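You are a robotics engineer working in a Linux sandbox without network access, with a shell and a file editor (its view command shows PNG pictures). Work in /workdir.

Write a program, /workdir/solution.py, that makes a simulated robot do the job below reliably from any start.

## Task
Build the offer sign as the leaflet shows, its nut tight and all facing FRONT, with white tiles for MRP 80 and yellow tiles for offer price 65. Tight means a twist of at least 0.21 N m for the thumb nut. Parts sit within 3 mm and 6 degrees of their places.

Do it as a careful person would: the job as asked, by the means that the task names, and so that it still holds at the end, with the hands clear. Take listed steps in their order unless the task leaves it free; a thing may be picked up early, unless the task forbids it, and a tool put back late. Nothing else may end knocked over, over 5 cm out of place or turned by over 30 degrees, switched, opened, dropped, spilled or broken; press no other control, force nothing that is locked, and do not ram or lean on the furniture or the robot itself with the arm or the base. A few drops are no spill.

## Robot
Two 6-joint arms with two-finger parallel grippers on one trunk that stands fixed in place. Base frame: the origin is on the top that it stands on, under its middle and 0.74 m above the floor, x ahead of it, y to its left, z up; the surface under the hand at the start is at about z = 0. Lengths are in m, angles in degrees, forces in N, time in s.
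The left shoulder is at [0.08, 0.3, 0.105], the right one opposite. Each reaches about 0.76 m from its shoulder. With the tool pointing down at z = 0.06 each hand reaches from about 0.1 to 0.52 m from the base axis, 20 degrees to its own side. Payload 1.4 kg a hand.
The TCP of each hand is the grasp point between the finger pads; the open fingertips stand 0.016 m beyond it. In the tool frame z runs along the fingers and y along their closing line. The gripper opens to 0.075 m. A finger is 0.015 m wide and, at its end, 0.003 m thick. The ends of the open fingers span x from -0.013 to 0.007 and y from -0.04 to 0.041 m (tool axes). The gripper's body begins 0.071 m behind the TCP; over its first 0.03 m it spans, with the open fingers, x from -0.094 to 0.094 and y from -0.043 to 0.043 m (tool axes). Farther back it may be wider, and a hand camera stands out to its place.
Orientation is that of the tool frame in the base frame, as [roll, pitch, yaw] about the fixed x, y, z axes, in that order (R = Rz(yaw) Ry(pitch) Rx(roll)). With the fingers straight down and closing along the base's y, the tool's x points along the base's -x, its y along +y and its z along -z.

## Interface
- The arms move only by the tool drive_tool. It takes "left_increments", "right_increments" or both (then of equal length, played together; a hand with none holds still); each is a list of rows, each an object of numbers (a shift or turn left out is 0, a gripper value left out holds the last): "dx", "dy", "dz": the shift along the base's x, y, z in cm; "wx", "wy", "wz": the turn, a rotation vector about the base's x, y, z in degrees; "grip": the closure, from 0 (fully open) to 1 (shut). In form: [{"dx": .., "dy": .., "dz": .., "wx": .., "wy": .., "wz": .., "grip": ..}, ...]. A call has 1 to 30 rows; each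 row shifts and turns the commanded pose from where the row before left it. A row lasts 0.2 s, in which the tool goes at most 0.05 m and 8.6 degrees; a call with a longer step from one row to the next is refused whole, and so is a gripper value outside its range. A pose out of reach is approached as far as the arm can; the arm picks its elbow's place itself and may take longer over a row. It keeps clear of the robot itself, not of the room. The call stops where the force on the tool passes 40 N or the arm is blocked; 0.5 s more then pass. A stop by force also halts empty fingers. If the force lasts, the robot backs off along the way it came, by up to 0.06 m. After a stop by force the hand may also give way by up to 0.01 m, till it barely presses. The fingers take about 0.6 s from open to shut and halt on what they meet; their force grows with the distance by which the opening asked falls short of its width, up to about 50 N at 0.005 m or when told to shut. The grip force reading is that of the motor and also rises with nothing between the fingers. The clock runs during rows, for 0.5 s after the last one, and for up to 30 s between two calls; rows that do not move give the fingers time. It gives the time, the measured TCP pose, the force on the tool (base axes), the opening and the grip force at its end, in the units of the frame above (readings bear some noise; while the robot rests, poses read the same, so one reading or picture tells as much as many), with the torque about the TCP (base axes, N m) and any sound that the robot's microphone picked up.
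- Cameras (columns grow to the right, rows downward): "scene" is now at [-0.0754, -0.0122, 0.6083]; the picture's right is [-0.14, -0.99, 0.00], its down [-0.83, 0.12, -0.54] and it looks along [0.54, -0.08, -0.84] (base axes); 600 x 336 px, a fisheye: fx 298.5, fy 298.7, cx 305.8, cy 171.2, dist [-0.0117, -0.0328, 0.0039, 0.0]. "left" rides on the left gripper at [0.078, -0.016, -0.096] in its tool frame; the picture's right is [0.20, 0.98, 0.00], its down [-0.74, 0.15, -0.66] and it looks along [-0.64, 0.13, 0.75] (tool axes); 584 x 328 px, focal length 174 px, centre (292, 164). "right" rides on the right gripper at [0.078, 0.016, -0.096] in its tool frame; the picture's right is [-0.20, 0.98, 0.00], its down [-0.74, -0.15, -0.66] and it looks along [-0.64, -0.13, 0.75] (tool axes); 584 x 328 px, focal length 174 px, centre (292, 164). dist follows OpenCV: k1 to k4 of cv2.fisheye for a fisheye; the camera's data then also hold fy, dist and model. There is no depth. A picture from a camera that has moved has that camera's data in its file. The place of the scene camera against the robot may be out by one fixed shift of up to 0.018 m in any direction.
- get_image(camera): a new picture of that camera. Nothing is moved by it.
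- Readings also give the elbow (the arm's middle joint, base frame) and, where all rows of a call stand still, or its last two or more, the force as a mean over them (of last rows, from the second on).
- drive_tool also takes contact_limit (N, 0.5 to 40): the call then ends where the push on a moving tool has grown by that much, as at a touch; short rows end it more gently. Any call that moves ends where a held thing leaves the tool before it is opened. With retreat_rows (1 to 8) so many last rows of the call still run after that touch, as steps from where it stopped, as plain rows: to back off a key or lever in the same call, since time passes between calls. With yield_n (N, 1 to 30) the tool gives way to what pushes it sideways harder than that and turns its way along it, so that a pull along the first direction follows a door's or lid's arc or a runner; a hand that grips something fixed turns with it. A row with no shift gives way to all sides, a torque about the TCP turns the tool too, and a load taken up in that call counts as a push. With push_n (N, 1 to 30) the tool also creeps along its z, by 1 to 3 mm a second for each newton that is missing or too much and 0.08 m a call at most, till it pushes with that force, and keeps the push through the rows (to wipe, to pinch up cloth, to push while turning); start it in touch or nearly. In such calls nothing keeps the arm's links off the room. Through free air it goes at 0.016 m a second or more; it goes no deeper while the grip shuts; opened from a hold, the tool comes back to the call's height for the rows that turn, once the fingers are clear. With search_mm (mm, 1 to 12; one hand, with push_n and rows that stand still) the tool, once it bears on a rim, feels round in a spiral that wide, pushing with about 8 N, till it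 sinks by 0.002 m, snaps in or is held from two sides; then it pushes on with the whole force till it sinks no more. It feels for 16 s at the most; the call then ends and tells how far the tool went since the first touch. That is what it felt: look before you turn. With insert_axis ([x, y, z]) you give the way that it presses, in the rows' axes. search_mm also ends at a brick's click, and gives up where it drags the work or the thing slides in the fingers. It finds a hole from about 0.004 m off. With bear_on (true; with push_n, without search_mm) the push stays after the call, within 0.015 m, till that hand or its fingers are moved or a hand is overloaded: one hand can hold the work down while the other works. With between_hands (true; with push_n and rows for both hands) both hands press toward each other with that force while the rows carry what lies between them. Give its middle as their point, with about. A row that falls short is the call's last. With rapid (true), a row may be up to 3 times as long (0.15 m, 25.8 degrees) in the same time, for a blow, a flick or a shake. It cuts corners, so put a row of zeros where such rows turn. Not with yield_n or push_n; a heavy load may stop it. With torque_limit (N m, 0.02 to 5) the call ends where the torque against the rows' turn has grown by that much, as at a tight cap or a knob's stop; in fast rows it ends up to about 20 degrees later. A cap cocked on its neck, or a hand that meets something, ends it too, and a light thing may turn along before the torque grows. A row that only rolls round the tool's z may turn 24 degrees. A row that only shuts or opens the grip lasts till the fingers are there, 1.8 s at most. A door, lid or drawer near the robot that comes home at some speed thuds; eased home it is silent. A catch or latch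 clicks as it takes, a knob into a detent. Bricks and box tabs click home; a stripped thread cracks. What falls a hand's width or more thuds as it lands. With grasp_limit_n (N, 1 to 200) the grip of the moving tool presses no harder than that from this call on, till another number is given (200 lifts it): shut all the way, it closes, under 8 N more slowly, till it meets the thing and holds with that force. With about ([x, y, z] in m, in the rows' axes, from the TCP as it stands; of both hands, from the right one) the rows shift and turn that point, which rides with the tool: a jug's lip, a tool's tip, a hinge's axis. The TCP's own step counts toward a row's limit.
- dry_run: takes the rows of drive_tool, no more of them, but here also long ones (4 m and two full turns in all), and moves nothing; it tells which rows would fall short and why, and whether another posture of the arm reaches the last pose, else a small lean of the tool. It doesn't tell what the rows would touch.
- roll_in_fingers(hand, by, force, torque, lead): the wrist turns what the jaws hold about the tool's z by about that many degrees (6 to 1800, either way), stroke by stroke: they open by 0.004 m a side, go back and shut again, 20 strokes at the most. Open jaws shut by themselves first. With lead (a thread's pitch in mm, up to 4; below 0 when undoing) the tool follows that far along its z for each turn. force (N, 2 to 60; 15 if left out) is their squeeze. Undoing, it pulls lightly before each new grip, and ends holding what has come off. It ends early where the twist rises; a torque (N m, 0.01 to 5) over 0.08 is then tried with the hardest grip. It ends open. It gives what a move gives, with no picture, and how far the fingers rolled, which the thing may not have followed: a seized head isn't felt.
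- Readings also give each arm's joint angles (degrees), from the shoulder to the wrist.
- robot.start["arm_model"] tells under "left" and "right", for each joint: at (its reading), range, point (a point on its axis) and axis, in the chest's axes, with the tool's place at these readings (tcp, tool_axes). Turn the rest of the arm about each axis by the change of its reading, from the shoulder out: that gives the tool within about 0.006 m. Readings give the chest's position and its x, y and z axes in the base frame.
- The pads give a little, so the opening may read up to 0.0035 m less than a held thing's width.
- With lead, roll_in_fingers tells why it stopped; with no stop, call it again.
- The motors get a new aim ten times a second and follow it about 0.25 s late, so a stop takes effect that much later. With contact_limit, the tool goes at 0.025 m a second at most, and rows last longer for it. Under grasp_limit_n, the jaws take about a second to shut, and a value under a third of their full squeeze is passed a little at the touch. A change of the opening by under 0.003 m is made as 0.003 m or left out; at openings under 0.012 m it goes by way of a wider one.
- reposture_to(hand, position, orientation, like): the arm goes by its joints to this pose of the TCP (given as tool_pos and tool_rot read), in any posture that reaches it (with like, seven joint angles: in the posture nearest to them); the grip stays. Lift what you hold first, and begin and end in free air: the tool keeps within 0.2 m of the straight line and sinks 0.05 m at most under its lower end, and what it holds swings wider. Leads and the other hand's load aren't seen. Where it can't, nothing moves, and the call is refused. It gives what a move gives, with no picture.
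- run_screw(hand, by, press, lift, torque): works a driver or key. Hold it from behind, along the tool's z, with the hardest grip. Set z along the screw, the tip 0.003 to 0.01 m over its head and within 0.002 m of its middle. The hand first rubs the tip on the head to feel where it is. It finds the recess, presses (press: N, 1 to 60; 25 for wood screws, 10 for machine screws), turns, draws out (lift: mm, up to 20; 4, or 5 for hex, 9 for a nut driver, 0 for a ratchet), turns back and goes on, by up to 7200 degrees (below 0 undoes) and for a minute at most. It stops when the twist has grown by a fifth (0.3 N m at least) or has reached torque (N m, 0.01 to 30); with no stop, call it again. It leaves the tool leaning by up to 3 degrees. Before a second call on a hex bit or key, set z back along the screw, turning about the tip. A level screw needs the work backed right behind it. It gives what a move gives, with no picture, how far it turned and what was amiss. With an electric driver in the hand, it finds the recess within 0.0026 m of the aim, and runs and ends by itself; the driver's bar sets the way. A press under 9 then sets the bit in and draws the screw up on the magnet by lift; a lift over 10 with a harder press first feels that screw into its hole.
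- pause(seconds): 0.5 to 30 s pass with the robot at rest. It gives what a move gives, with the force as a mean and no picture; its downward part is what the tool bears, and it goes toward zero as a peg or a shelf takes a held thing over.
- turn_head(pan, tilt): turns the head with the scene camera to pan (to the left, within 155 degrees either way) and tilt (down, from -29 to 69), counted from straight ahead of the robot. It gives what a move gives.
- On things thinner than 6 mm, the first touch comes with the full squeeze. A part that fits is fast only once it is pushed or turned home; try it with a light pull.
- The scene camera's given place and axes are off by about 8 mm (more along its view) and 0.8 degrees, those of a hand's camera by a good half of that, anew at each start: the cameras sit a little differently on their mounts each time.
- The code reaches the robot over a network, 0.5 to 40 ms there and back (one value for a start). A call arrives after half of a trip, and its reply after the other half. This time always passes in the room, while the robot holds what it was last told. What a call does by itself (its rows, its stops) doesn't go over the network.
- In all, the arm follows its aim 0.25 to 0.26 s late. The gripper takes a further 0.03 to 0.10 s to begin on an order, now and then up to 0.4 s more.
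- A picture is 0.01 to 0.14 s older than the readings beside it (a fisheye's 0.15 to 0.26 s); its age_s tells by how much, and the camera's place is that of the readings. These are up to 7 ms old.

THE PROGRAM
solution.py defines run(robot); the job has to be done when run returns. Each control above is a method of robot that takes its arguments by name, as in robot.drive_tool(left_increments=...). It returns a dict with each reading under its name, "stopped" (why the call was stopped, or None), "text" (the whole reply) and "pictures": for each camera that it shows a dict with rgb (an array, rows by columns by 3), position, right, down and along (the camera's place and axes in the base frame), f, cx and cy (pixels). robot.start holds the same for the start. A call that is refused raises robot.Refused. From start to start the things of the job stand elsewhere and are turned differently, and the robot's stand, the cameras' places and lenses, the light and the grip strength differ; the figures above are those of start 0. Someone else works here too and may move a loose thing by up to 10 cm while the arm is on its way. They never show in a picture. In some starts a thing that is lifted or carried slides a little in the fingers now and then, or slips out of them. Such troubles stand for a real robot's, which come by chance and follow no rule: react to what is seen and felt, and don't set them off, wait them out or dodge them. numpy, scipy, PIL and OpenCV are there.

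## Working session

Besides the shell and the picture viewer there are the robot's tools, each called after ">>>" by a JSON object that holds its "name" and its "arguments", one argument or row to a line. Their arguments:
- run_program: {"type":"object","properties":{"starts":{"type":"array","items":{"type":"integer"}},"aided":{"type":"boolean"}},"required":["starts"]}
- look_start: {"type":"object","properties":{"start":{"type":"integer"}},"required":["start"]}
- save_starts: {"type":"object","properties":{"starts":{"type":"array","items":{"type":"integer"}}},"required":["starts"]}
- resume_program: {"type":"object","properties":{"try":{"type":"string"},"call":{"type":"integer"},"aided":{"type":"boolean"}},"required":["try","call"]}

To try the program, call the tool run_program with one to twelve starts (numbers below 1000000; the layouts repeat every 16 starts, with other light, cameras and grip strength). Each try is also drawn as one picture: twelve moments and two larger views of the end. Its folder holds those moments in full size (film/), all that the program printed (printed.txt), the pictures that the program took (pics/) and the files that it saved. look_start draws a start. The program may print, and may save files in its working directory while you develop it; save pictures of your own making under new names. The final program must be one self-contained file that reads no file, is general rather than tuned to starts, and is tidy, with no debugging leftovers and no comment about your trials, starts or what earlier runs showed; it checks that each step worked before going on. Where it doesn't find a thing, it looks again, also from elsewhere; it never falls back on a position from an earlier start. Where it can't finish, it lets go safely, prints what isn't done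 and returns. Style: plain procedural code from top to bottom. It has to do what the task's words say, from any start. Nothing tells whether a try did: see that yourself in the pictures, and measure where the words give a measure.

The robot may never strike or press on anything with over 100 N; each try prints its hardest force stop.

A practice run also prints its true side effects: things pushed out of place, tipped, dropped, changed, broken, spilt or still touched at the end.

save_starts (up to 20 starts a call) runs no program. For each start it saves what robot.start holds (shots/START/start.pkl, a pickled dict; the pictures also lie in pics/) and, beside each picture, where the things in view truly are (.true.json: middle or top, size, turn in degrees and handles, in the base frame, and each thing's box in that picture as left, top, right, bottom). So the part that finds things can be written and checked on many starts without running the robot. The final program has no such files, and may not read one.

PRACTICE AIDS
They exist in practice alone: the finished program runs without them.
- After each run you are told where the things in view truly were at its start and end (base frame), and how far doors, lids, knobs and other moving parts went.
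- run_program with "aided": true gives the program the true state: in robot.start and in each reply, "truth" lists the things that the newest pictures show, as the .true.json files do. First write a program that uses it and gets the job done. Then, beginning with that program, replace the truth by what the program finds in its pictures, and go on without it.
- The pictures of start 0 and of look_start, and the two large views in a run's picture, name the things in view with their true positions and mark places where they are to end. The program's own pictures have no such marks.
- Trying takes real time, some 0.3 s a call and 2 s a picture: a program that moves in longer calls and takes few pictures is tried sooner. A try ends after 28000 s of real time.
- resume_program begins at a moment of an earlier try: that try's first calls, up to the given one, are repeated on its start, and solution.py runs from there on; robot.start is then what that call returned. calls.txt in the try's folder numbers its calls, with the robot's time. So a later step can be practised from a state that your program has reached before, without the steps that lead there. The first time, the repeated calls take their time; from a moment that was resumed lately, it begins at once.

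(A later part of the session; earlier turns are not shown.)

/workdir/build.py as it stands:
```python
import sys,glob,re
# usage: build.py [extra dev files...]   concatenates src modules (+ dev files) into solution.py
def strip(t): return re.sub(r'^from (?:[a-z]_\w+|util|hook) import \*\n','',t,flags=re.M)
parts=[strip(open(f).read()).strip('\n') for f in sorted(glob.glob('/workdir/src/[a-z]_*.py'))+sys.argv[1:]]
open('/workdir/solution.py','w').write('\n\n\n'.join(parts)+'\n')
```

>>> {"name": "run_program", "arguments": {
  "starts": [1000,1001,1002,1003,1004,1005,1006,1007,1008,1009,1010,1011]
}}

```text
start 1000: the program ran to its end; ended at 1267 s after 786 calls; force stops 0; side effects: none; picture: runs/038_start1000/film.png
truly, at the start (base frame, m): sign foot middle [0.283, 0.006, 0.068], turned 3.0 degrees; sign column middle [0.216, 0.131, 0.035], turned -20.0 degrees; price rail middle [0.465, -0.017, 0.017], turned 83.0 degrees; zero tile middle [0.29, -0.19, 0.037], turned -90.0 degrees; eight tile middle [0.29, -0.29, 0.037], turned -90.0 degrees; five tile middle [0.36, -0.19, 0.037], turned -90.0 degrees; six tile middle [0.36, -0.24, 0.037], turned -90.0 degrees; header board middle [0.385, 0.222, 0.071], turned 0.0 degrees; thumb nut middle [0.365, 0.159, 0.008], turned 111.0 degrees; seven tile middle [0.36, -0.29, 0.037], turned -90.0 degrees; three tile middle [0.29, -0.24, 0.037], turned -90.0 degrees; rose soap carton middle [0.421, 0.46, 0.043], turned -93.0 degrees; moth ball carton middle [0.343, 0.46, 0.037], turned -89.0 degrees; flush block carton middle [0.499, 0.46, 0.035], turned -88.0 degrees; air freshener carton middle [0.265, 0.46, 0.039], turned -86.0 degrees; rose soap carton middle [0.421, 0.555, 0.043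], turned -88.0 degrees
truly, at the end (base frame, m): sign foot middle [0.189, -0.096, 0.068], turned -76.0 degrees; sign column middle [0.19, -0.096, 0.051], turned -141.0 degrees; price rail middle [0.189, -0.096, 0.103], turned -76.0 degrees; zero tile middle [0.176, -0.046, 0.135], turned -76.0 degrees; eight tile middle [0.166, -0.005, 0.135], turned -76.0 degrees; five tile middle [0.212, -0.187, 0.135], turned -76.0 degrees; six tile middle [0.201, -0.146, 0.135], turned -76.0 degrees; header board middle [0.189, -0.097, 0.169], turned -76.0 degrees; thumb nut middle [0.189, -0.096, 0.128], turned -83.0 degrees; moth ball carton middle [0.343, 0.46, 0.037], turned -89.0 degrees; rose soap carton middle [0.421, 0.46, 0.043], turned -93.0 degrees; air freshener carton middle [0.265, 0.46, 0.039], turned -86.0 degrees; moth ball carton middle [0.343, 0.555, 0.037], turned -93.0 degrees; rose soap carton middle [0.421, 0.555, 0.043], turned -88.0 degrees; air freshener carton middle [0.265, 0.555, 0.039], turned -89.0 degrees; flush block carton middle [0.499, 0.46, 0.035], turned -88.0 degrees
truly, parts that move: brown carton left wall turns from 90 (shut) to 0 (open) degrees: 2 at the start, 2 to 2 on the way, 2 at the end; brown carton left top flap turns from 90 (shut) to 0 (open) degrees: 0 at the start, 0 to 0 on the way, 0 at the end
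The nut is tight: the wrist reads 0.52 N m.
The sign is built.

start 1001: the program ran to its end; ended at 1274 s after 815 calls; force stops 0; side effects: none; picture: runs/038_start1001/film.png
truly, at the start (base frame, m): sign foot middle [0.42, -0.021, 0.068], turned 177.0 degrees; sign column middle [0.1, -0.022, 0.035], turned -21.0 degrees; price rail middle [0.399, -0.281, 0.017], turned -91.0 degrees; zero tile middle [0.24, -0.29, 0.037], turned -90.0 degrees; eight tile middle [0.24, -0.39, 0.037], turned -90.0 degrees; five tile middle [0.31, -0.29, 0.037], turned -90.0 degrees; six tile middle [0.31, -0.34, 0.037], turned -90.0 degrees; header board middle [0.335, 0.125, 0.071], turned 0.0 degrees; thumb nut middle [0.261, -0.011, 0.008], turned 91.0 degrees; rose soap carton middle [0.371, 0.36, 0.043], turned -93.0 degrees; flush block carton middle [0.449, 0.36, 0.035], turned -88.0 degrees; moth ball carton middle [0.293, 0.36, 0.037], turned -89.0 degrees; seven tile middle [0.31, -0.39, 0.037], turned -90.0 degrees; rose soap carton middle [0.371, 0.455, 0.043], turned -88.0 degrees; three tile middle [0.24, -0.34, 0.037], turned -90.0 degrees; flush block carton middle [0.449, 0.455, 0.035], turned -92.0 degrees
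truly, at the end (base frame, m): sign foot middle [0.215, -0.077, 0.068], turned -85.0 degrees; sign column middle [0.215, -0.078, 0.051], turned -61.0 degrees; price rail middle [0.215, -0.078, 0.103], turned -85.0 degrees; zero tile middle [0.21, -0.026, 0.135], turned -85.0 degrees; eight tile middle [0.206, 0.016, 0.135], turned -85.0 degrees; five tile middle [0.223, -0.171, 0.135], turned -85.0 degrees; six tile middle [0.22, -0.129, 0.135], turned -84.0 degrees; header board middle [0.215, -0.078, 0.169], turned -85.0 degrees; thumb nut middle [0.215, -0.077, 0.128], turned -132.0 degrees; seven tile middle [0.31, -0.39, 0.037], turned -90.0 degrees; rose soap carton middle [0.371, 0.455, 0.043], turned -88.0 degrees; moth ball carton middle [0.293, 0.455, 0.037], turned -93.0 degrees; rose soap carton middle [0.371, 0.36, 0.043], turned -93.0 degrees; moth ball carton middle [0.293, 0.36, 0.037], turned -89.0 degrees; flush block carton middle [0.449, 0.455, 0.035], turned -92.0 degrees; air freshener carton middle [0.215, 0.455, 0.039], turned -89.0 degrees
The nut is tight: the wrist reads 0.52 N m.
The sign is built.

start 1002: the program ran to its end; ended at 984 s after 633 calls; force stops 0; side effects: none; picture: runs/038_start1002/film.png
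truly, at the start (base frame, m): sign foot middle [0.254, -0.202, 0.068], turned -12.0 degrees; sign column middle [0.163, -0.331, 0.035], turned 130.0 degrees; price rail middle [0.453, -0.243, 0.017], turned -86.0 degrees; zero tile middle [0.29, -0.34, 0.037], turned -90.0 degrees; eight tile middle [0.29, -0.44, 0.037], turned -90.0 degrees; five tile middle [0.36, -0.34, 0.037], turned -90.0 degrees; six tile middle [0.36, -0.39, 0.037], turned -90.0 degrees; header board middle [0.385, 0.075, 0.071], turned 0.0 degrees; thumb nut middle [0.246, -0.022, 0.008], turned 82.0 degrees; rose soap carton middle [0.421, 0.31, 0.043], turned -93.0 degrees; moth ball carton middle [0.343, 0.31, 0.037], turned -89.0 degrees; flush block carton middle [0.499, 0.31, 0.035], turned -88.0 degrees; rose soap carton middle [0.421, 0.405, 0.043], turned -88.0 degrees; moth ball carton middle [0.343, 0.405, 0.037], turned -93.0 degrees; air freshener carton middle [0.265, 0.31, 0.039], turned -86.0 degrees; three tile middle [0.29, -0.39, 0.037], turned -90.0 degrees
truly, at the end (base frame, m): sign foot middle [0.291, -0.155, 0.068], turned -11.0 degrees; sign column middle [0.291, -0.155, 0.051], turned -11.0 degrees; price rail middle [0.292, -0.155, 0.103], turned -11.0 degrees; zero tile middle [0.241, -0.146, 0.135], turned -11.0 degrees; eight tile middle [0.199, -0.137, 0.135], turned -11.0 degrees; five tile middle [0.384, -0.173, 0.135], turned -11.0 degrees; six tile middle [0.343, -0.166, 0.135], turned -11.0 degrees; header board middle [0.291, -0.155, 0.169], turned -11.0 degrees; thumb nut middle [0.291, -0.155, 0.128], turned 65.0 degrees; seven tile middle [0.36, -0.44, 0.037], turned -90.0 degrees; moth ball carton middle [0.343, 0.405, 0.037], turned -93.0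 degrees; rose soap carton middle [0.421, 0.405, 0.043], turned -88.0 degrees; air freshener carton middle [0.265, 0.405, 0.039], turned -89.0 degrees; three tile middle [0.29, -0.39, 0.037], turned -90.0 degrees; moth ball carton middle [0.343, 0.31, 0.037], turned -89.0 degrees; rose soap carton middle [0.421, 0.31, 0.043], turned -93.0 degrees
The nut is tight: the wrist reads 0.58 N m.
The sign is built.

start 1003: the program ran to its end; ended at 1036 s after 653 calls; force stops 0; side effects: none; picture: runs/038_start1003/film.png
truly, at the start (base frame, m): sign foot middle [0.32, -0.145, 0.068], turned 82.0 degrees; sign column middle [0.181, -0.178, 0.035], turned -78.0 degrees; price rail middle [0.441, -0.243, 0.017], turned 99.0 degrees; zero tile middle [0.29, -0.34, 0.037], turned -90.0 degrees; eight tile middle [0.29, -0.44, 0.037], turned -90.0 degrees; five tile middle [0.36, -0.34, 0.037], turned -90.0 degrees; six tile middle [0.36, -0.39, 0.037], turned -90.0 degrees; header board middle [0.385, 0.075, 0.071], turned 0.0 degrees; thumb nut middle [0.244, -0.018, 0.008], turned 56.0 degrees; rose soap carton middle [0.421, 0.31, 0.043], turned -93.0 degrees; moth ball carton middle [0.343, 0.31, 0.037], turned -89.0 degrees; flush block carton middle [0.499, 0.31, 0.035], turned -88.0 degrees; rose soap carton middle [0.421, 0.405, 0.043], turned -88.0 degrees; moth ball carton middle [0.343, 0.405, 0.037], turned -93.0 degrees; air freshener carton middle [0.265, 0.31, 0.039], turned -86.0 degrees; three tile middle [0.29, -0.39, 0.037], turned -90.0 degrees
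truly, at the end (base frame, m): sign foot middle [0.278, -0.126, 0.068], turned 81.0 degrees; sign column middle [0.278, -0.126, 0.051], turned 137.0 degrees; price rail middle [0.278, -0.126, 0.103], turned 81.0 degrees; zero tile middle [0.27, -0.176, 0.135], turned 81.0 degrees; eight tile middle [0.263, -0.218, 0.135], turned 81.0 degrees; five tile middle [0.294, -0.033, 0.135], turned 81.0 degrees; six tile middle [0.287, -0.075, 0.135], turned 81.0 degrees; header board middle [0.278, -0.126, 0.169], turned 81.0 degrees; thumb nut middle [0.278, -0.126, 0.128], turned 39.0 degrees; moth ball carton middle [0.343, 0.405, 0.037], turned -93.0 degrees; air freshener carton middle [0.265, 0.405, 0.039], turned -89.0 degrees; rose soap carton middle [0.421, 0.405, 0.043], turned -88.0 degrees; seven tile middle [0.36, -0.44, 0.037], turned -90.0 degrees; three tile middle [0.29, -0.39, 0.037], turned -90.0 degrees; moth ball carton middle [0.343, 0.31, 0.037], turned -89.0 degrees; air freshener carton middle [0.265, 0.31, 0.039], turned -86.0 degrees
The nut is tight: the wrist reads 0.58 N m.
The sign is built.

start 1004: the program ran to its end; ended at 1273 s after 824 calls; force stops 0; side effects: none; picture: runs/038_start1004/film.png
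truly, at the start (base frame, m): sign foot middle [0.21, 0.082, 0.068], turned 142.0 degrees; sign column middle [0.265, -0.113, 0.035], turned -36.0 degrees; price rail middle [0.464, -0.178, 0.017], turned 110.0 degrees; zero tile middle [0.29, -0.19, 0.037], turned -90.0 degrees; eight tile middle [0.29, -0.29, 0.037], turned -90.0 degrees; five tile middle [0.36, -0.19, 0.037], turned -90.0 degrees; six tile middle [0.36, -0.24, 0.037], turned -90.0 degrees; header board middle [0.385, 0.222, 0.071], turned 0.0 degrees; thumb nut middle [0.367, 0.073, 0.008], turned -118.0 degrees; seven tile middle [0.36, -0.29, 0.037], turned -90.0 degrees; three tile middle [0.29, -0.24, 0.037], turned -90.0 degrees; rose soap carton middle [0.421, 0.46, 0.043], turned -93.0 degrees; moth ball carton middle [0.343, 0.46, 0.037], turned -89.0 degrees; flush block carton middle [0.499, 0.46, 0.035], turned -88.0 degrees; air freshener carton middle [0.265, 0.46, 0.039], turned -86.0 degrees; rose soap carton middle [0.421, 0.555, 0.043], turned -88.0 degrees
truly, at the end (base frame, m): sign foot middle [0.217, -0.063, 0.068], turned -91.0 degrees; sign column middle [0.218, -0.064, 0.051], turned -34.0 degrees; price rail middle [0.217, -0.063, 0.103], turned -91.0 degrees; zero tile middle [0.217, -0.011, 0.135], turned -91.0 degrees; eight tile middle [0.219, 0.03, 0.135], turned -92.0 degrees; five tile middle [0.215, -0.158, 0.135], turned -91.0 degrees; six tile middle [0.215, -0.115, 0.135], turned -91.0 degrees; header board middle [0.216, -0.063, 0.169], turned -91.0 degrees; thumb nut middle [0.217, -0.063, 0.128], turned 168.0 degrees; moth ball carton middle [0.343, 0.46, 0.037], turned -89.0 degrees; rose soap carton middle [0.421, 0.46, 0.043], turned -93.0 degrees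; air freshener carton middle [0.265, 0.46, 0.039], turned -86.0 degrees; moth ball carton middle [0.343, 0.555, 0.037], turned -93.0 degrees; rose soap carton middle [0.421, 0.555, 0.043], turned -88.0 degrees; air freshener carton middle [0.265, 0.555, 0.039], turned -89.0 degrees; salt carton middle [0.295, -0.575, 0.018], turned -94.0 degrees
truly, parts that move: brown carton left top flap turns from 90 (shut) to 0 (open) degrees: 0 at the start, 0 to 0 on the way, 0 at the end; brown carton left wall turns from 90 (shut) to 0 (open) degrees: 2 at the start, 2 to 2 on the way, 2 at the end
Setback: something has been moved
The nut is tight: the wrist reads 0.53 N m.
Setback: the header doesn't sit right
The sign is built.

start 1005: the program ran to its end; ended at 1113 s after 717 calls; force stops 0; side effects: none; picture: runs/038_start1005/film.png
truly, at the start (base frame, m): sign foot middle [0.21, 0.008, 0.068], turned -59.0 degrees; sign column middle [0.455, 0.366, 0.035], turned -69.0 degrees; price rail middle [0.485, -0.129, 0.017], turned -92.0 degrees; zero tile middle [0.29, -0.14, 0.037], turned -90.0 degrees; eight tile middle [0.29, -0.24, 0.037], turned -90.0 degrees; five tile middle [0.36, -0.14, 0.037], turned -90.0 degrees; six tile middle [0.36, -0.19, 0.037], turned -90.0 degrees; header board middle [0.385, 0.275, 0.071], turned 0.0 degrees; thumb nut middle [0.399, 0.13, 0.008], turned 32.0 degrees; seven tile middle [0.36, -0.24, 0.037], turned -90.0 degrees; three tile middle [0.29, -0.19, 0.037], turned -90.0 degrees; rose soap carton middle [0.421, 0.51, 0.043], turned -93.0 degrees; moth ball carton middle [0.343, 0.51, 0.037], turned -89.0 degrees; oats carton middle [0.395, -0.525, 0.02], turned -87.0 degrees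; flush block carton middle [0.499, 0.51, 0.035], turned -88.0 degrees; air freshener carton middle [0.265, 0.51, 0.039], turned -86.0 degrees
truly, at the end (base frame, m): sign foot middle [0.168, 0.038, 0.068], turned -64.0 degrees; sign column middle [0.167, 0.038, 0.051], turned -133.0 degrees; price rail middle [0.168, 0.037, 0.103], turned -64.0 degrees; zero tile middle [0.146, 0.085, 0.135], turned -64.0 degrees; eight tile middle [0.127, 0.122, 0.135], turned -64.0 degrees; five tile middle [0.21, -0.047, 0.135], turned -64.0 degrees; six tile middle [0.191, -0.009, 0.135], turned -64.0 degrees; header board middle [0.168, 0.037, 0.169], turned -64.0 degrees; thumb nut middle [0.168, 0.038, 0.128], turned -40.0 degrees; moth ball carton middle [0.343, 0.51, 0.037], turned -89.0 degrees; air freshener carton middle [0.265, 0.51, 0.039], turned -86.0 degrees; rose soap carton middle [0.421, 0.51, 0.043], turned -93.0 degrees; salt carton middle [0.295, -0.525, 0.018], turned -94.0 degrees; oats carton middle [0.395, -0.525, 0.02], turned -87.0 degrees; moth ball carton middle [0.343, 0.605, 0.037], turned -93.0 degrees; rose soap carton middle [0.421, 0.605, 0.043], turned -88.0 degrees
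truly, parts that move: brown carton left wall turns from 90 (shut) to 0 (open) degrees: 2 at the start, 2 to 2 on the way, 2 at the end; brown carton left top flap turns from 90 (shut) to 0 (open) degrees: 0 at the start, 0 to 0 on the way, 0 at the end
The nut is tight: the wrist reads 0.58 N m.
The sign is built.

start 1006: the program ran to its end; ended at 1426 s after 925 calls; force stops 0; side effects: none; picture: runs/038_start1006/film.png
truly, at the start (base frame, m): sign foot middle [0.342, -0.166, 0.068], turned 14.0 degrees; sign column middle [0.25, -0.051, 0.035], turned 130.0 degrees; price rail middle [0.176, -0.196, 0.017], turned -94.0 degrees; zero tile middle [0.29, -0.29, 0.037], turned -90.0 degrees; eight tile middle [0.29, -0.39, 0.037], turned -90.0 degrees; five tile middle [0.36, -0.29, 0.037], turned -90.0 degrees; six tile middle [0.36, -0.34, 0.037], turned -90.0 degrees; header board middle [0.385, 0.125, 0.071], turned 0.0 degrees; thumb nut middle [0.319, 0.024, 0.008], turned -134.0 degrees; rose soap carton middle [0.421, 0.36, 0.043], turned -93.0 degrees; moth ball carton middle [0.343, 0.36, 0.037], turned -89.0 degrees; seven tile middle [0.36, -0.39, 0.037], turned -90.0 degrees; three tile middle [0.29, -0.34, 0.037], turned -90.0 degrees; flush block carton middle [0.499, 0.36, 0.035], turned -88.0 degrees; air freshener carton middle [0.265, 0.36, 0.039], turned -86.0 degrees; rose soap carton middle [0.421, 0.455, 0.043], turned -88.0 degrees
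truly, at the end (base frame, m): sign foot middle [0.254, -0.104, 0.068], turned -80.0 degrees; sign column middle [0.254, -0.104, 0.051], turned 117.0 degrees; price rail middle [0.255, -0.105, 0.103], turned -80.0 degrees; zero tile middle [0.246, -0.054, 0.135], turned -80.0 degrees; eight tile middle [0.238, -0.012, 0.135], turned -81.0 degrees; five tile middle [0.271, -0.197, 0.135], turned -80.0 degrees; six tile middle [0.264, -0.156, 0.135], turned -80.0 degrees; header board middle [0.255, -0.105, 0.169], turned -80.0 degrees; thumb nut middle [0.254, -0.104, 0.128], turned 139.0 degrees; moth ball carton middle [0.343, 0.455, 0.037], turned -93.0 degrees; rose soap carton middle [0.421, 0.455, 0.043], turned -88.0 degrees; air freshener carton middle [0.265, 0.455, 0.039], turned -89.0 degrees; moth ball carton middle [0.343, 0.36, 0.037], turned -89.0 degrees; seven tile middle [0.36, -0.39, 0.037], turned -90.0 degrees; rose soap carton middle [0.421, 0.36, 0.043], turned -93.0 degrees; air freshener carton middle [0.265, 0.36, 0.039], turned -86.0 degrees
The nut is tight: the wrist reads 0.53 N m.
The sign is built.

start 1007: the program ran to its end; ended at 1173 s after 786 calls; force stops 0; side effects: none; picture: runs/038_start1007/film.png
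truly, at the start (base frame, m): sign foot middle [0.279, -0.18, 0.068], turned -78.0 degrees; sign column middle [0.238, 0.014, 0.035], turned 146.0 degrees; price rail middle [0.433, -0.106, 0.017], turned 99.0 degrees; zero tile middle [0.29, -0.34, 0.037], turned -90.0 degrees; eight tile middle [0.29, -0.44, 0.037], turned -90.0 degrees; five tile middle [0.36, -0.34, 0.037], turned -90.0 degrees; six tile middle [0.36, -0.39, 0.037], turned -90.0 degrees; header board middle [0.385, 0.075, 0.071], turned 0.0 degrees; thumb nut middle [0.332, -0.022, 0.008], turned 7.0 degrees; rose soap carton middle [0.421, 0.31, 0.043], turned -93.0 degrees; moth ball carton middle [0.343, 0.31, 0.037], turned -89.0 degrees; flush block carton middle [0.499, 0.31, 0.035], turned -88.0 degrees; rose soap carton middle [0.421, 0.405, 0.043], turned -88.0 degrees; moth ball carton middle [0.343, 0.405, 0.037], turned -93.0 degrees; air freshener carton middle [0.265, 0.31, 0.039], turned -86.0 degrees; three tile middle [0.29, -0.39, 0.037], turned -90.0 degrees
truly, at the end (base frame, m): sign foot middle [0.257, -0.162, 0.068], turned 20.0 degrees; sign column middle [0.257, -0.162, 0.051], turned 111.0 degrees; price rail middle [0.256, -0.163, 0.103], turned 19.0 degrees; zero tile middle [0.208, -0.18, 0.135], turned 19.0 degrees; eight tile middle [0.168, -0.194, 0.135], turned 20.0 degrees; five tile middle [0.344, -0.131, 0.135], turned 19.0 degrees; six tile middle [0.305, -0.145, 0.135], turned 19.0 degrees; header board middle [0.257, -0.163, 0.169], turned 19.0 degrees; thumb nut middle [0.257, -0.162, 0.128], turned 6.0 degrees; seven tile middle [0.36, -0.44, 0.037], turned -90.0 degrees; three tile middle [0.29, -0.39, 0.037], turned -90.0 degrees; moth ball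 carton middle [0.343, 0.405, 0.037], turned -93.0 degrees; air freshener carton middle [0.265, 0.405, 0.039], turned -89.0 degrees; rose soap carton middle [0.421, 0.405, 0.043], turned -88.0 degrees; moth ball carton middle [0.343, 0.31, 0.037], turned -89.0 degrees; air freshener carton middle [0.265, 0.31, 0.039], turned -86.0 degrees
The nut is tight: the wrist reads 0.53 N m.
The sign is built.

start 1008: the program ran to its end; ended at 1057 s after 656 calls; force stops 0; side effects: none; picture: runs/038_start1008/film.png
truly, at the start (base frame, m): sign foot middle [0.274, -0.118, 0.068], turned -17.0 degrees; sign column middle [0.416, 0.25, 0.035], turned -88.0 degrees; price rail middle [0.453, -0.142, 0.017], turned 114.0 degrees; zero tile middle [0.29, -0.29, 0.037], turned -90.0 degrees; eight tile middle [0.29, -0.39, 0.037], turned -90.0 degrees; five tile middle [0.36, -0.29, 0.037], turned -90.0 degrees; six tile middle [0.36, -0.34, 0.037], turned -90.0 degrees; header board middle [0.385, 0.125, 0.071], turned 0.0 degrees; thumb nut middle [0.319, 0.044, 0.008], turned 93.0 degrees; rose soap carton middle [0.421, 0.36, 0.043], turned -93.0 degrees; moth ball carton middle [0.343, 0.36, 0.037], turned -89.0 degrees; seven tile middle [0.36, -0.39, 0.037], turned -90.0 degrees; three tile middle [0.29, -0.34, 0.037], turned -90.0 degrees; flush block carton middle [0.499, 0.36, 0.035], turned -88.0 degrees; air freshener carton middle [0.265, 0.36, 0.039], turned -86.0 degrees; rose soap carton middle [0.421, 0.455, 0.043], turned -88.0 degrees
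truly, at the end (base frame, m): sign foot middle [0.256, -0.125, 0.068], turned -94.0 degrees; sign column middle [0.257, -0.126, 0.051], turned -158.0 degrees; price rail middle [0.256, -0.125, 0.103], turned -94.0 degrees; zero tile middle [0.26, -0.074, 0.135], turned -94.0 degrees; eight tile middle [0.262, -0.032, 0.135], turned -94.0 degrees; five tile middle [0.249, -0.219, 0.135], turned -93.0 degrees; six tile middle [0.252, -0.178, 0.135], turned -94.0 degrees; header board middle [0.256, -0.126, 0.169], turned -94.0 degrees; thumb nut middle [0.256, -0.125, 0.128], turned 104.0 degrees; moth ball carton middle [0.343, 0.455, 0.037], turned -93.0 degrees; air freshener carton middle [0.265, 0.455, 0.039], turned -89.0 degrees; rose soap carton middle [0.421, 0.455, 0.043], turned -88.0 degrees; seven tile middle [0.36, -0.39, 0.037], turned -90.0 degrees; moth ball carton middle [0.343, 0.36, 0.037], turned -89.0 degrees; air freshener carton middle [0.265, 0.36, 0.039], turned -86.0 degrees; rose soap carton middle [0.421, 0.36, 0.043], turned -93.0 degrees
The nut is tight: the wrist reads 0.61 N m.
The sign is built.

start 1009: the program ran to its end; ended at 963 s after 606 calls; force stops 0; side effects: none; picture: runs/038_start1009/film.png
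truly, at the start (base frame, m): sign foot middle [0.305, -0.068, 0.068], turned -108.0 degrees; sign column middle [0.139, 0.004, 0.035], turned -60.0 degrees; price rail middle [0.415, -0.065, 0.017], turned -89.0 degrees; zero tile middle [0.24, -0.24, 0.037], turned -90.0 degrees; eight tile middle [0.24, -0.34, 0.037], turned -90.0 degrees; five tile middle [0.31, -0.24, 0.037], turned -90.0 degrees; six tile middle [0.31, -0.29, 0.037], turned -90.0 degrees; header board middle [0.335, 0.175, 0.071], turned 0.0 degrees; thumb nut middle [0.187, 0.066, 0.008], turned 92.0 degrees; seven tile middle [0.31, -0.34, 0.037], turned -90.0 degrees; rose soap carton middle [0.371, 0.41, 0.043], turned -93.0 degrees; flush block carton middle [0.449, 0.41, 0.035], turned -88.0 degrees; moth ball carton middle [0.293, 0.41, 0.037], turned -89.0 degrees; three tile middle [0.24, -0.29, 0.037], turned -90.0 degrees; rose soap carton middle [0.371, 0.505, 0.043], turned -88.0 degrees; air freshener carton middle [0.215, 0.41, 0.039], turned -86.0 degrees
truly, at the end (base frame, m): sign foot middle [0.246, -0.081, 0.068], turned -104.0 degrees; sign column middle [0.247, -0.081, 0.051], turned -74.0 degrees; price rail middle [0.247, -0.081, 0.103], turned -105.0 degrees; zero tile middle [0.261, -0.031, 0.135], turned -105.0 degrees; eight tile middle [0.271, 0.009, 0.135], turned -105.0 degrees; five tile middle [0.222, -0.171, 0.135], turned -105.0 degrees; six tile middle [0.234, -0.131, 0.135], turned -105.0 degrees; header board middle [0.247, -0.082, 0.169], turned -105.0 degrees; thumb nut middle [0.246, -0.081, 0.128], turned 49.0 degrees; rose soap carton middle [0.371, 0.505, 0.043], turned -88.0 degrees; rose soap carton middle [0.371, 0.41, 0.043], turned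 -93.0 degrees; moth ball carton middle [0.293, 0.505, 0.037], turned -93.0 degrees; moth ball carton middle [0.293, 0.41, 0.037], turned -89.0 degrees; flush block carton middle [0.449, 0.505, 0.035], turned -92.0 degrees; seven tile middle [0.31, -0.34, 0.037], turned -90.0 degrees; flush block carton middle [0.449, 0.41, 0.035], turned -88.0 degrees
The nut is tight: the wrist reads 0.53 N m.
The sign is built.

start 1010: the program ran to its end; ended at 1350 s after 841 calls; force stops 0; side effects: none; picture: runs/038_start1010/film.png
truly, at the start (base frame, m): sign foot middle [0.148, -0.109, 0.068], turned 173.0 degrees; sign column middle [0.248, 0.017, 0.035], turned 75.0 degrees; price rail middle [0.432, -0.182, 0.017], turned -60.0 degrees; zero tile middle [0.24, -0.24, 0.037], turned -90.0 degrees; eight tile middle [0.24, -0.34, 0.037], turned -90.0 degrees; five tile middle [0.31, -0.24, 0.037], turned -90.0 degrees; six tile middle [0.31, -0.29, 0.037], turned -90.0 degrees; header board middle [0.335, 0.175, 0.071], turned 0.0 degrees; thumb nut middle [0.225, 0.076, 0.008], turned -129.0 degrees; seven tile middle [0.31, -0.34, 0.037], turned -90.0 degrees; rose soap carton middle [0.371, 0.41, 0.043], turned -93.0 degrees; flush block carton middle [0.449, 0.41, 0.035], turned -88.0 degrees; moth ball carton middle [0.293, 0.41, 0.037], turned -89.0 degrees; three tile middle [0.24, -0.29, 0.037], turned -90.0 degrees; rose soap carton middle [0.371, 0.505, 0.043], turned -88.0 degrees; air freshener carton middle [0.215, 0.41, 0.039], turned -86.0 degrees
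truly, at the end (base frame, m): sign foot middle [0.138, -0.089, 0.068], turned -98.0 degrees; sign column middle [0.138, -0.088, 0.051], turned 83.0 degrees; price rail middle [0.137, -0.089, 0.103], turned -98.0 degrees; zero tile middle [0.144, -0.037, 0.135], turned -97.0 degrees; eight tile middle [0.15, 0.004, 0.135], turned -98.0 degrees; five tile middle [0.124, -0.182, 0.135], turned -97.0 degrees; six tile middle [0.13, -0.139, 0.135], turned -98.0 degrees; header board middle [0.137, -0.089, 0.169], turned -98.0 degrees; thumb nut middle [0.138, -0.089, 0.128], turned 171.0 degrees; rose soap carton middle [0.371, 0.505, 0.043], turned -88.0 degrees; rose soap carton middle [0.371, 0.41, 0.043], turned -93.0 degrees; moth ball carton middle [0.293, 0.505, 0.037], turned -93.0 degrees; moth ball carton middle [0.293, 0.41, 0.037], turned -89.0 degrees; air freshener carton middle [0.215, 0.505, 0.039], turned -89.0 degrees; flush block carton middle [0.449, 0.505, 0.035], turned -92.0 degrees; air freshener carton middle [0.215, 0.41, 0.039], turned -86.0 degrees
The nut is tight: the wrist reads 0.52 N m.
The sign is built.

start 1011: the program ran to its end; ended at 1262 s after 801 calls; force stops 0; side effects: none; picture: runs/038_start1011/film.png
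truly, at the start (base frame, m): sign foot middle [0.165, -0.127, 0.068], turned -155.0 degrees; sign column middle [0.211, 0.199, 0.035], turned -171.0 degrees; price rail middle [0.363, -0.17, 0.017], turned -60.0 degrees; zero tile middle [0.19, -0.29, 0.037], turned -90.0 degrees; five tile middle [0.26, -0.29, 0.037], turned -90.0 degrees; six tile middle [0.26, -0.34, 0.037], turned -90.0 degrees; header board middle [0.285, 0.125, 0.071], turned 0.0 degrees; thumb nut middle [0.204, 0.059, 0.008], turned 94.0 degrees; flush block carton middle [0.399, 0.36, 0.035], turned -88.0 degrees; rose soap carton middle [0.321, 0.36, 0.043], turned -93.0 degrees; flush block carton middle [0.399, 0.455, 0.035], turned -92.0 degrees; moth ball carton middle [0.243, 0.36, 0.037], turned -89.0 degrees; seven tile middle [0.26, -0.39, 0.037], turned -90.0 degrees; rose soap carton middle [0.321, 0.455, 0.043], turned -88.0 degrees; leaflet middle [0.569, -0.156, 0.133], turned -89.0 degrees; three tile middle [0.19, -0.34, 0.037], turned -90.0 degrees
truly, at the end (base frame, m): sign foot middle [0.156, -0.101, 0.068], turned -118.0 degrees; sign column middle [0.157, -0.102, 0.051], turned -155.0 degrees; price rail middle [0.157, -0.101, 0.103], turned -119.0 degrees; zero tile middle [0.182, -0.055, 0.135], turned -118.0 degrees; eight tile middle [0.202, -0.019, 0.135], turned -119.0 degrees; five tile middle [0.113, -0.184, 0.135], turned -119.0 degrees; six tile middle [0.132, -0.147, 0.135], turned -118.0 degrees; header board middle [0.157, -0.101, 0.169], turned -119.0 degrees; thumb nut middle [0.156, -0.101, 0.128], turned -124.0 degrees; rose soap carton middle [0.321, 0.455, 0.043], turned -88.0 degrees; flush block carton middle [0.399, 0.455, 0.035], turned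 -92.0 degrees; rose soap carton middle [0.321, 0.36, 0.043], turned -93.0 degrees; moth ball carton middle [0.243, 0.455, 0.037], turned -93.0 degrees; flush block carton middle [0.399, 0.36, 0.035], turned -88.0 degrees; seven tile middle [0.26, -0.39, 0.037], turned -90.0 degrees; moth ball carton middle [0.243, 0.36, 0.037], turned -89.0 degrees
The nut is tight: the wrist reads 0.63 N m.
Setback: something keeps the header from its seat
The sign is built.
```

View /workdir/runs/038_start1004/film.png

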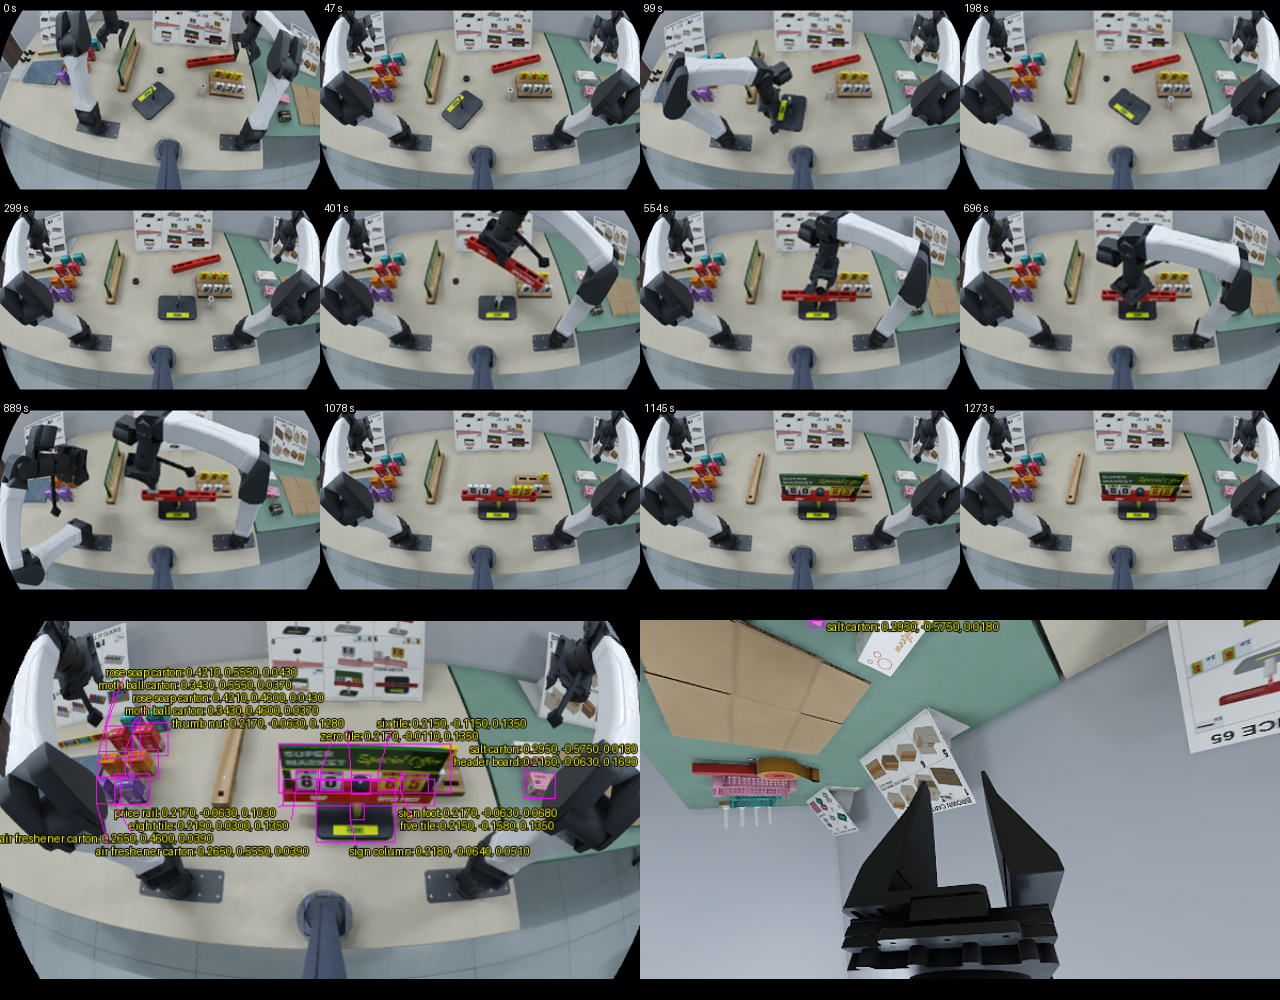

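```bash
cd /workdir/runs/038_start1004 && ls . film | head -40; ls pics | tail -8; cat printed.txt; tail -75 calls.txt | cut -c1-130 | awk 'NR%3==0'; cat ../038_start1011/printed.txt
```

```text
.:
calls.txt
film
film.png
pics
printed.txt
solution.py

film:
00_0s.png
01_47s.png
02_99s.png
03_198s.png
04_299s.png
05_401s.png
06_554s.png
07_696s.png
08_889s.png
09_1078s.png
10_1145s.png
11_1273s.png
856_left.json
856_left.png
862_left.json
862_left.png
863_right.json
863_right.png
870_right.json
870_right.png
Setback: something has been moved
The nut is tight: the wrist reads 0.53 N m.
Setback: the header doesn't sit right
The sign is built.
752 1181.5 s drive_tool
755 1184.8 s drive_tool
758 1188.2 s drive_tool
761 1190.3 s drive_tool
764 1193.7 s drive_tool
767 1197.0 s drive_tool
770 1200.4 s drive_tool
773 1202.3 s drive_tool
776 1205.6 s drive_tool
779 1209.0 s drive_tool
782 1212.4 s drive_tool
785 1214.3 s drive_tool
788 1217.7 s drive_tool
791 1221.0 s drive_tool
794 1224.4 s drive_tool
797 1226.2 s drive_tool
800 1229.6 s drive_tool
803 1233.0 s drive_tool
806 1236.3 s drive_tool
809 1240.8 s drive_tool
812 1243.8 s drive_tool
815 1246.8 s get_image
818 1252.9 s reposture_to
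821 1265.4 s drive_tool
824 1272.6 s drive_tool
The nut is tight: the wrist reads 0.63 N m.
Setback: something keeps the header from its seat
The sign is built.
```

```bash
cd /workdir && cat > dev/ends.py <<'E'
import sys,glob,cv2,numpy as np
ims=[]
for d in sorted(glob.glob(f'/workdir/runs/{int(sys.argv[1]):03d}_start*')):
    f=sorted(glob.glob(d+'/pics/*.png'),key=lambda p:int(p.split('/')[-1].split('_')[0]))[-1]
    im=cv2.resize(cv2.imread(f),(584,328)); cv2.putText(im,d.split('start')[-1],(5,20),0,0.7,(255,0,255),2); ims.append(im)
while len(ims)%3: ims.append(0*ims[0])
cv2.imwrite('/workdir/v/a.png',np.vstack([np.hstack(ims[k:k+3]) for k in range(0,len(ims),3)]))
E
python dev/ends.py 38; ls runs/038_start1004/pics | grep png | tail -42 | tr '\n' ' '; echo; ls runs/038_start1011/pics | grep png | tail -32 | tr '\n' ' '
```

```text
704_right.png 705_left.png 707_left.png 713_left.png 714_right.png 719_scene.png 723_left.png 725_left.png 735_left.png 738_left.png 739_right.png 742_left.png 743_right.png 747_left.png 748_right.png 751_left.png 752_right.png 754_left.png 755_right.png 760_right.png 767_right.png 768_left.png 773_scene.png 777_right.png 779_right.png 786_right.png 789_right.png 790_left.png 793_right.png 794_left.png 806_right.png 807_left.png 818_right.png 819_left.png 831_right.png 832_left.png 843_right.png 844_left.png 856_left.png 862_left.png 863_right.png 870_right.png 
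693_right.png 696_left.png 697_right.png 698_left.png 699_right.png 700_left.png 701_right.png 723_left.png 724_left.png 729_left.png 730_right.png 733_left.png 734_right.png 746_left.png 747_right.png 758_left.png 759_right.png 770_left.png 771_right.png 782_left.png 783_right.png 797_right.png 810_left.png 811_right.png 822_left.png 823_right.png 834_left.png 835_right.png 837_right.png 843_right.png 844_left.png 852_left.png 
```

View /workdir/v/a.png

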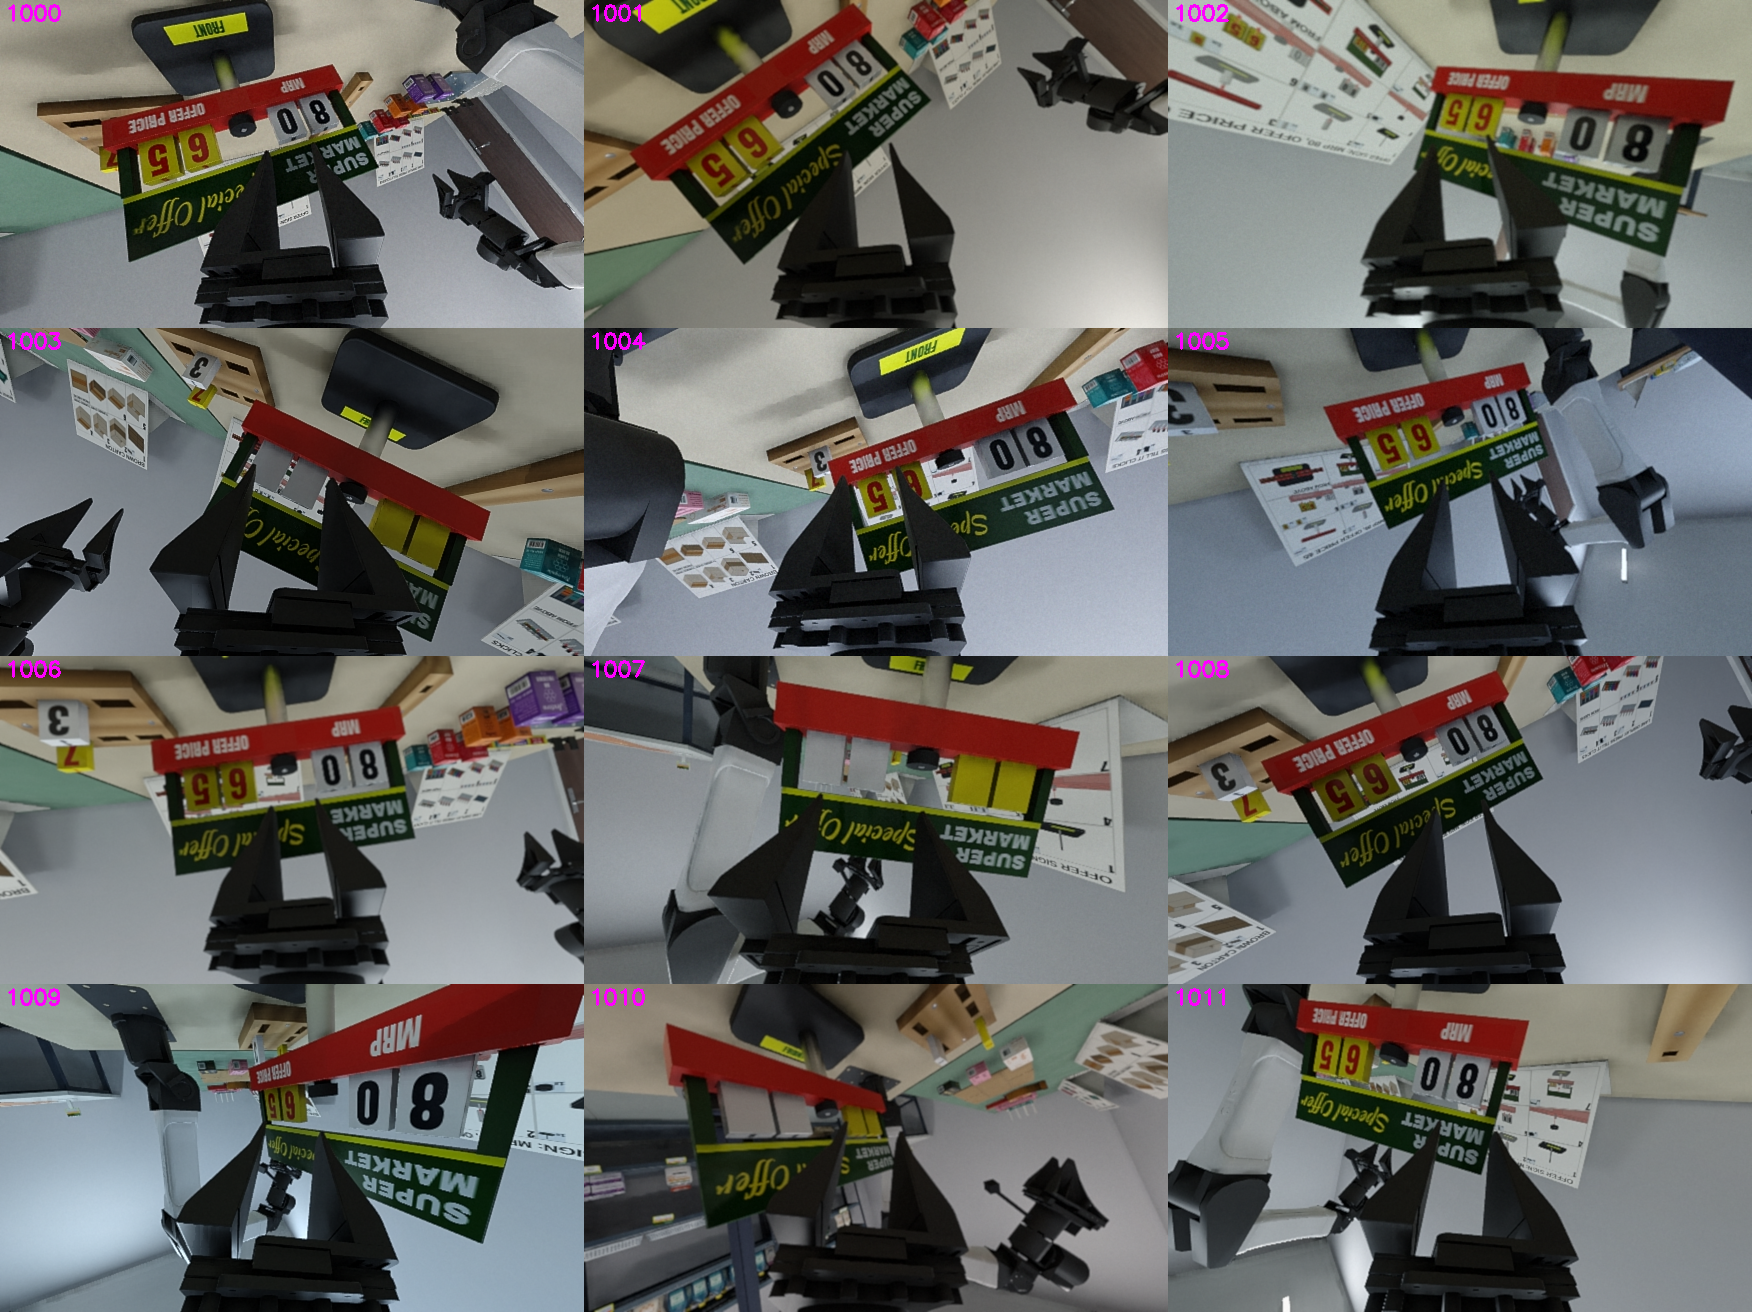

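```bash
cd /workdir && cp solution.py dev/final_038.py && rm -rf dev/src_w12 && cp -r src dev/src_w12 && python build.py dev/hook.py && python -c "import solution"
```

```text
(no output)
```

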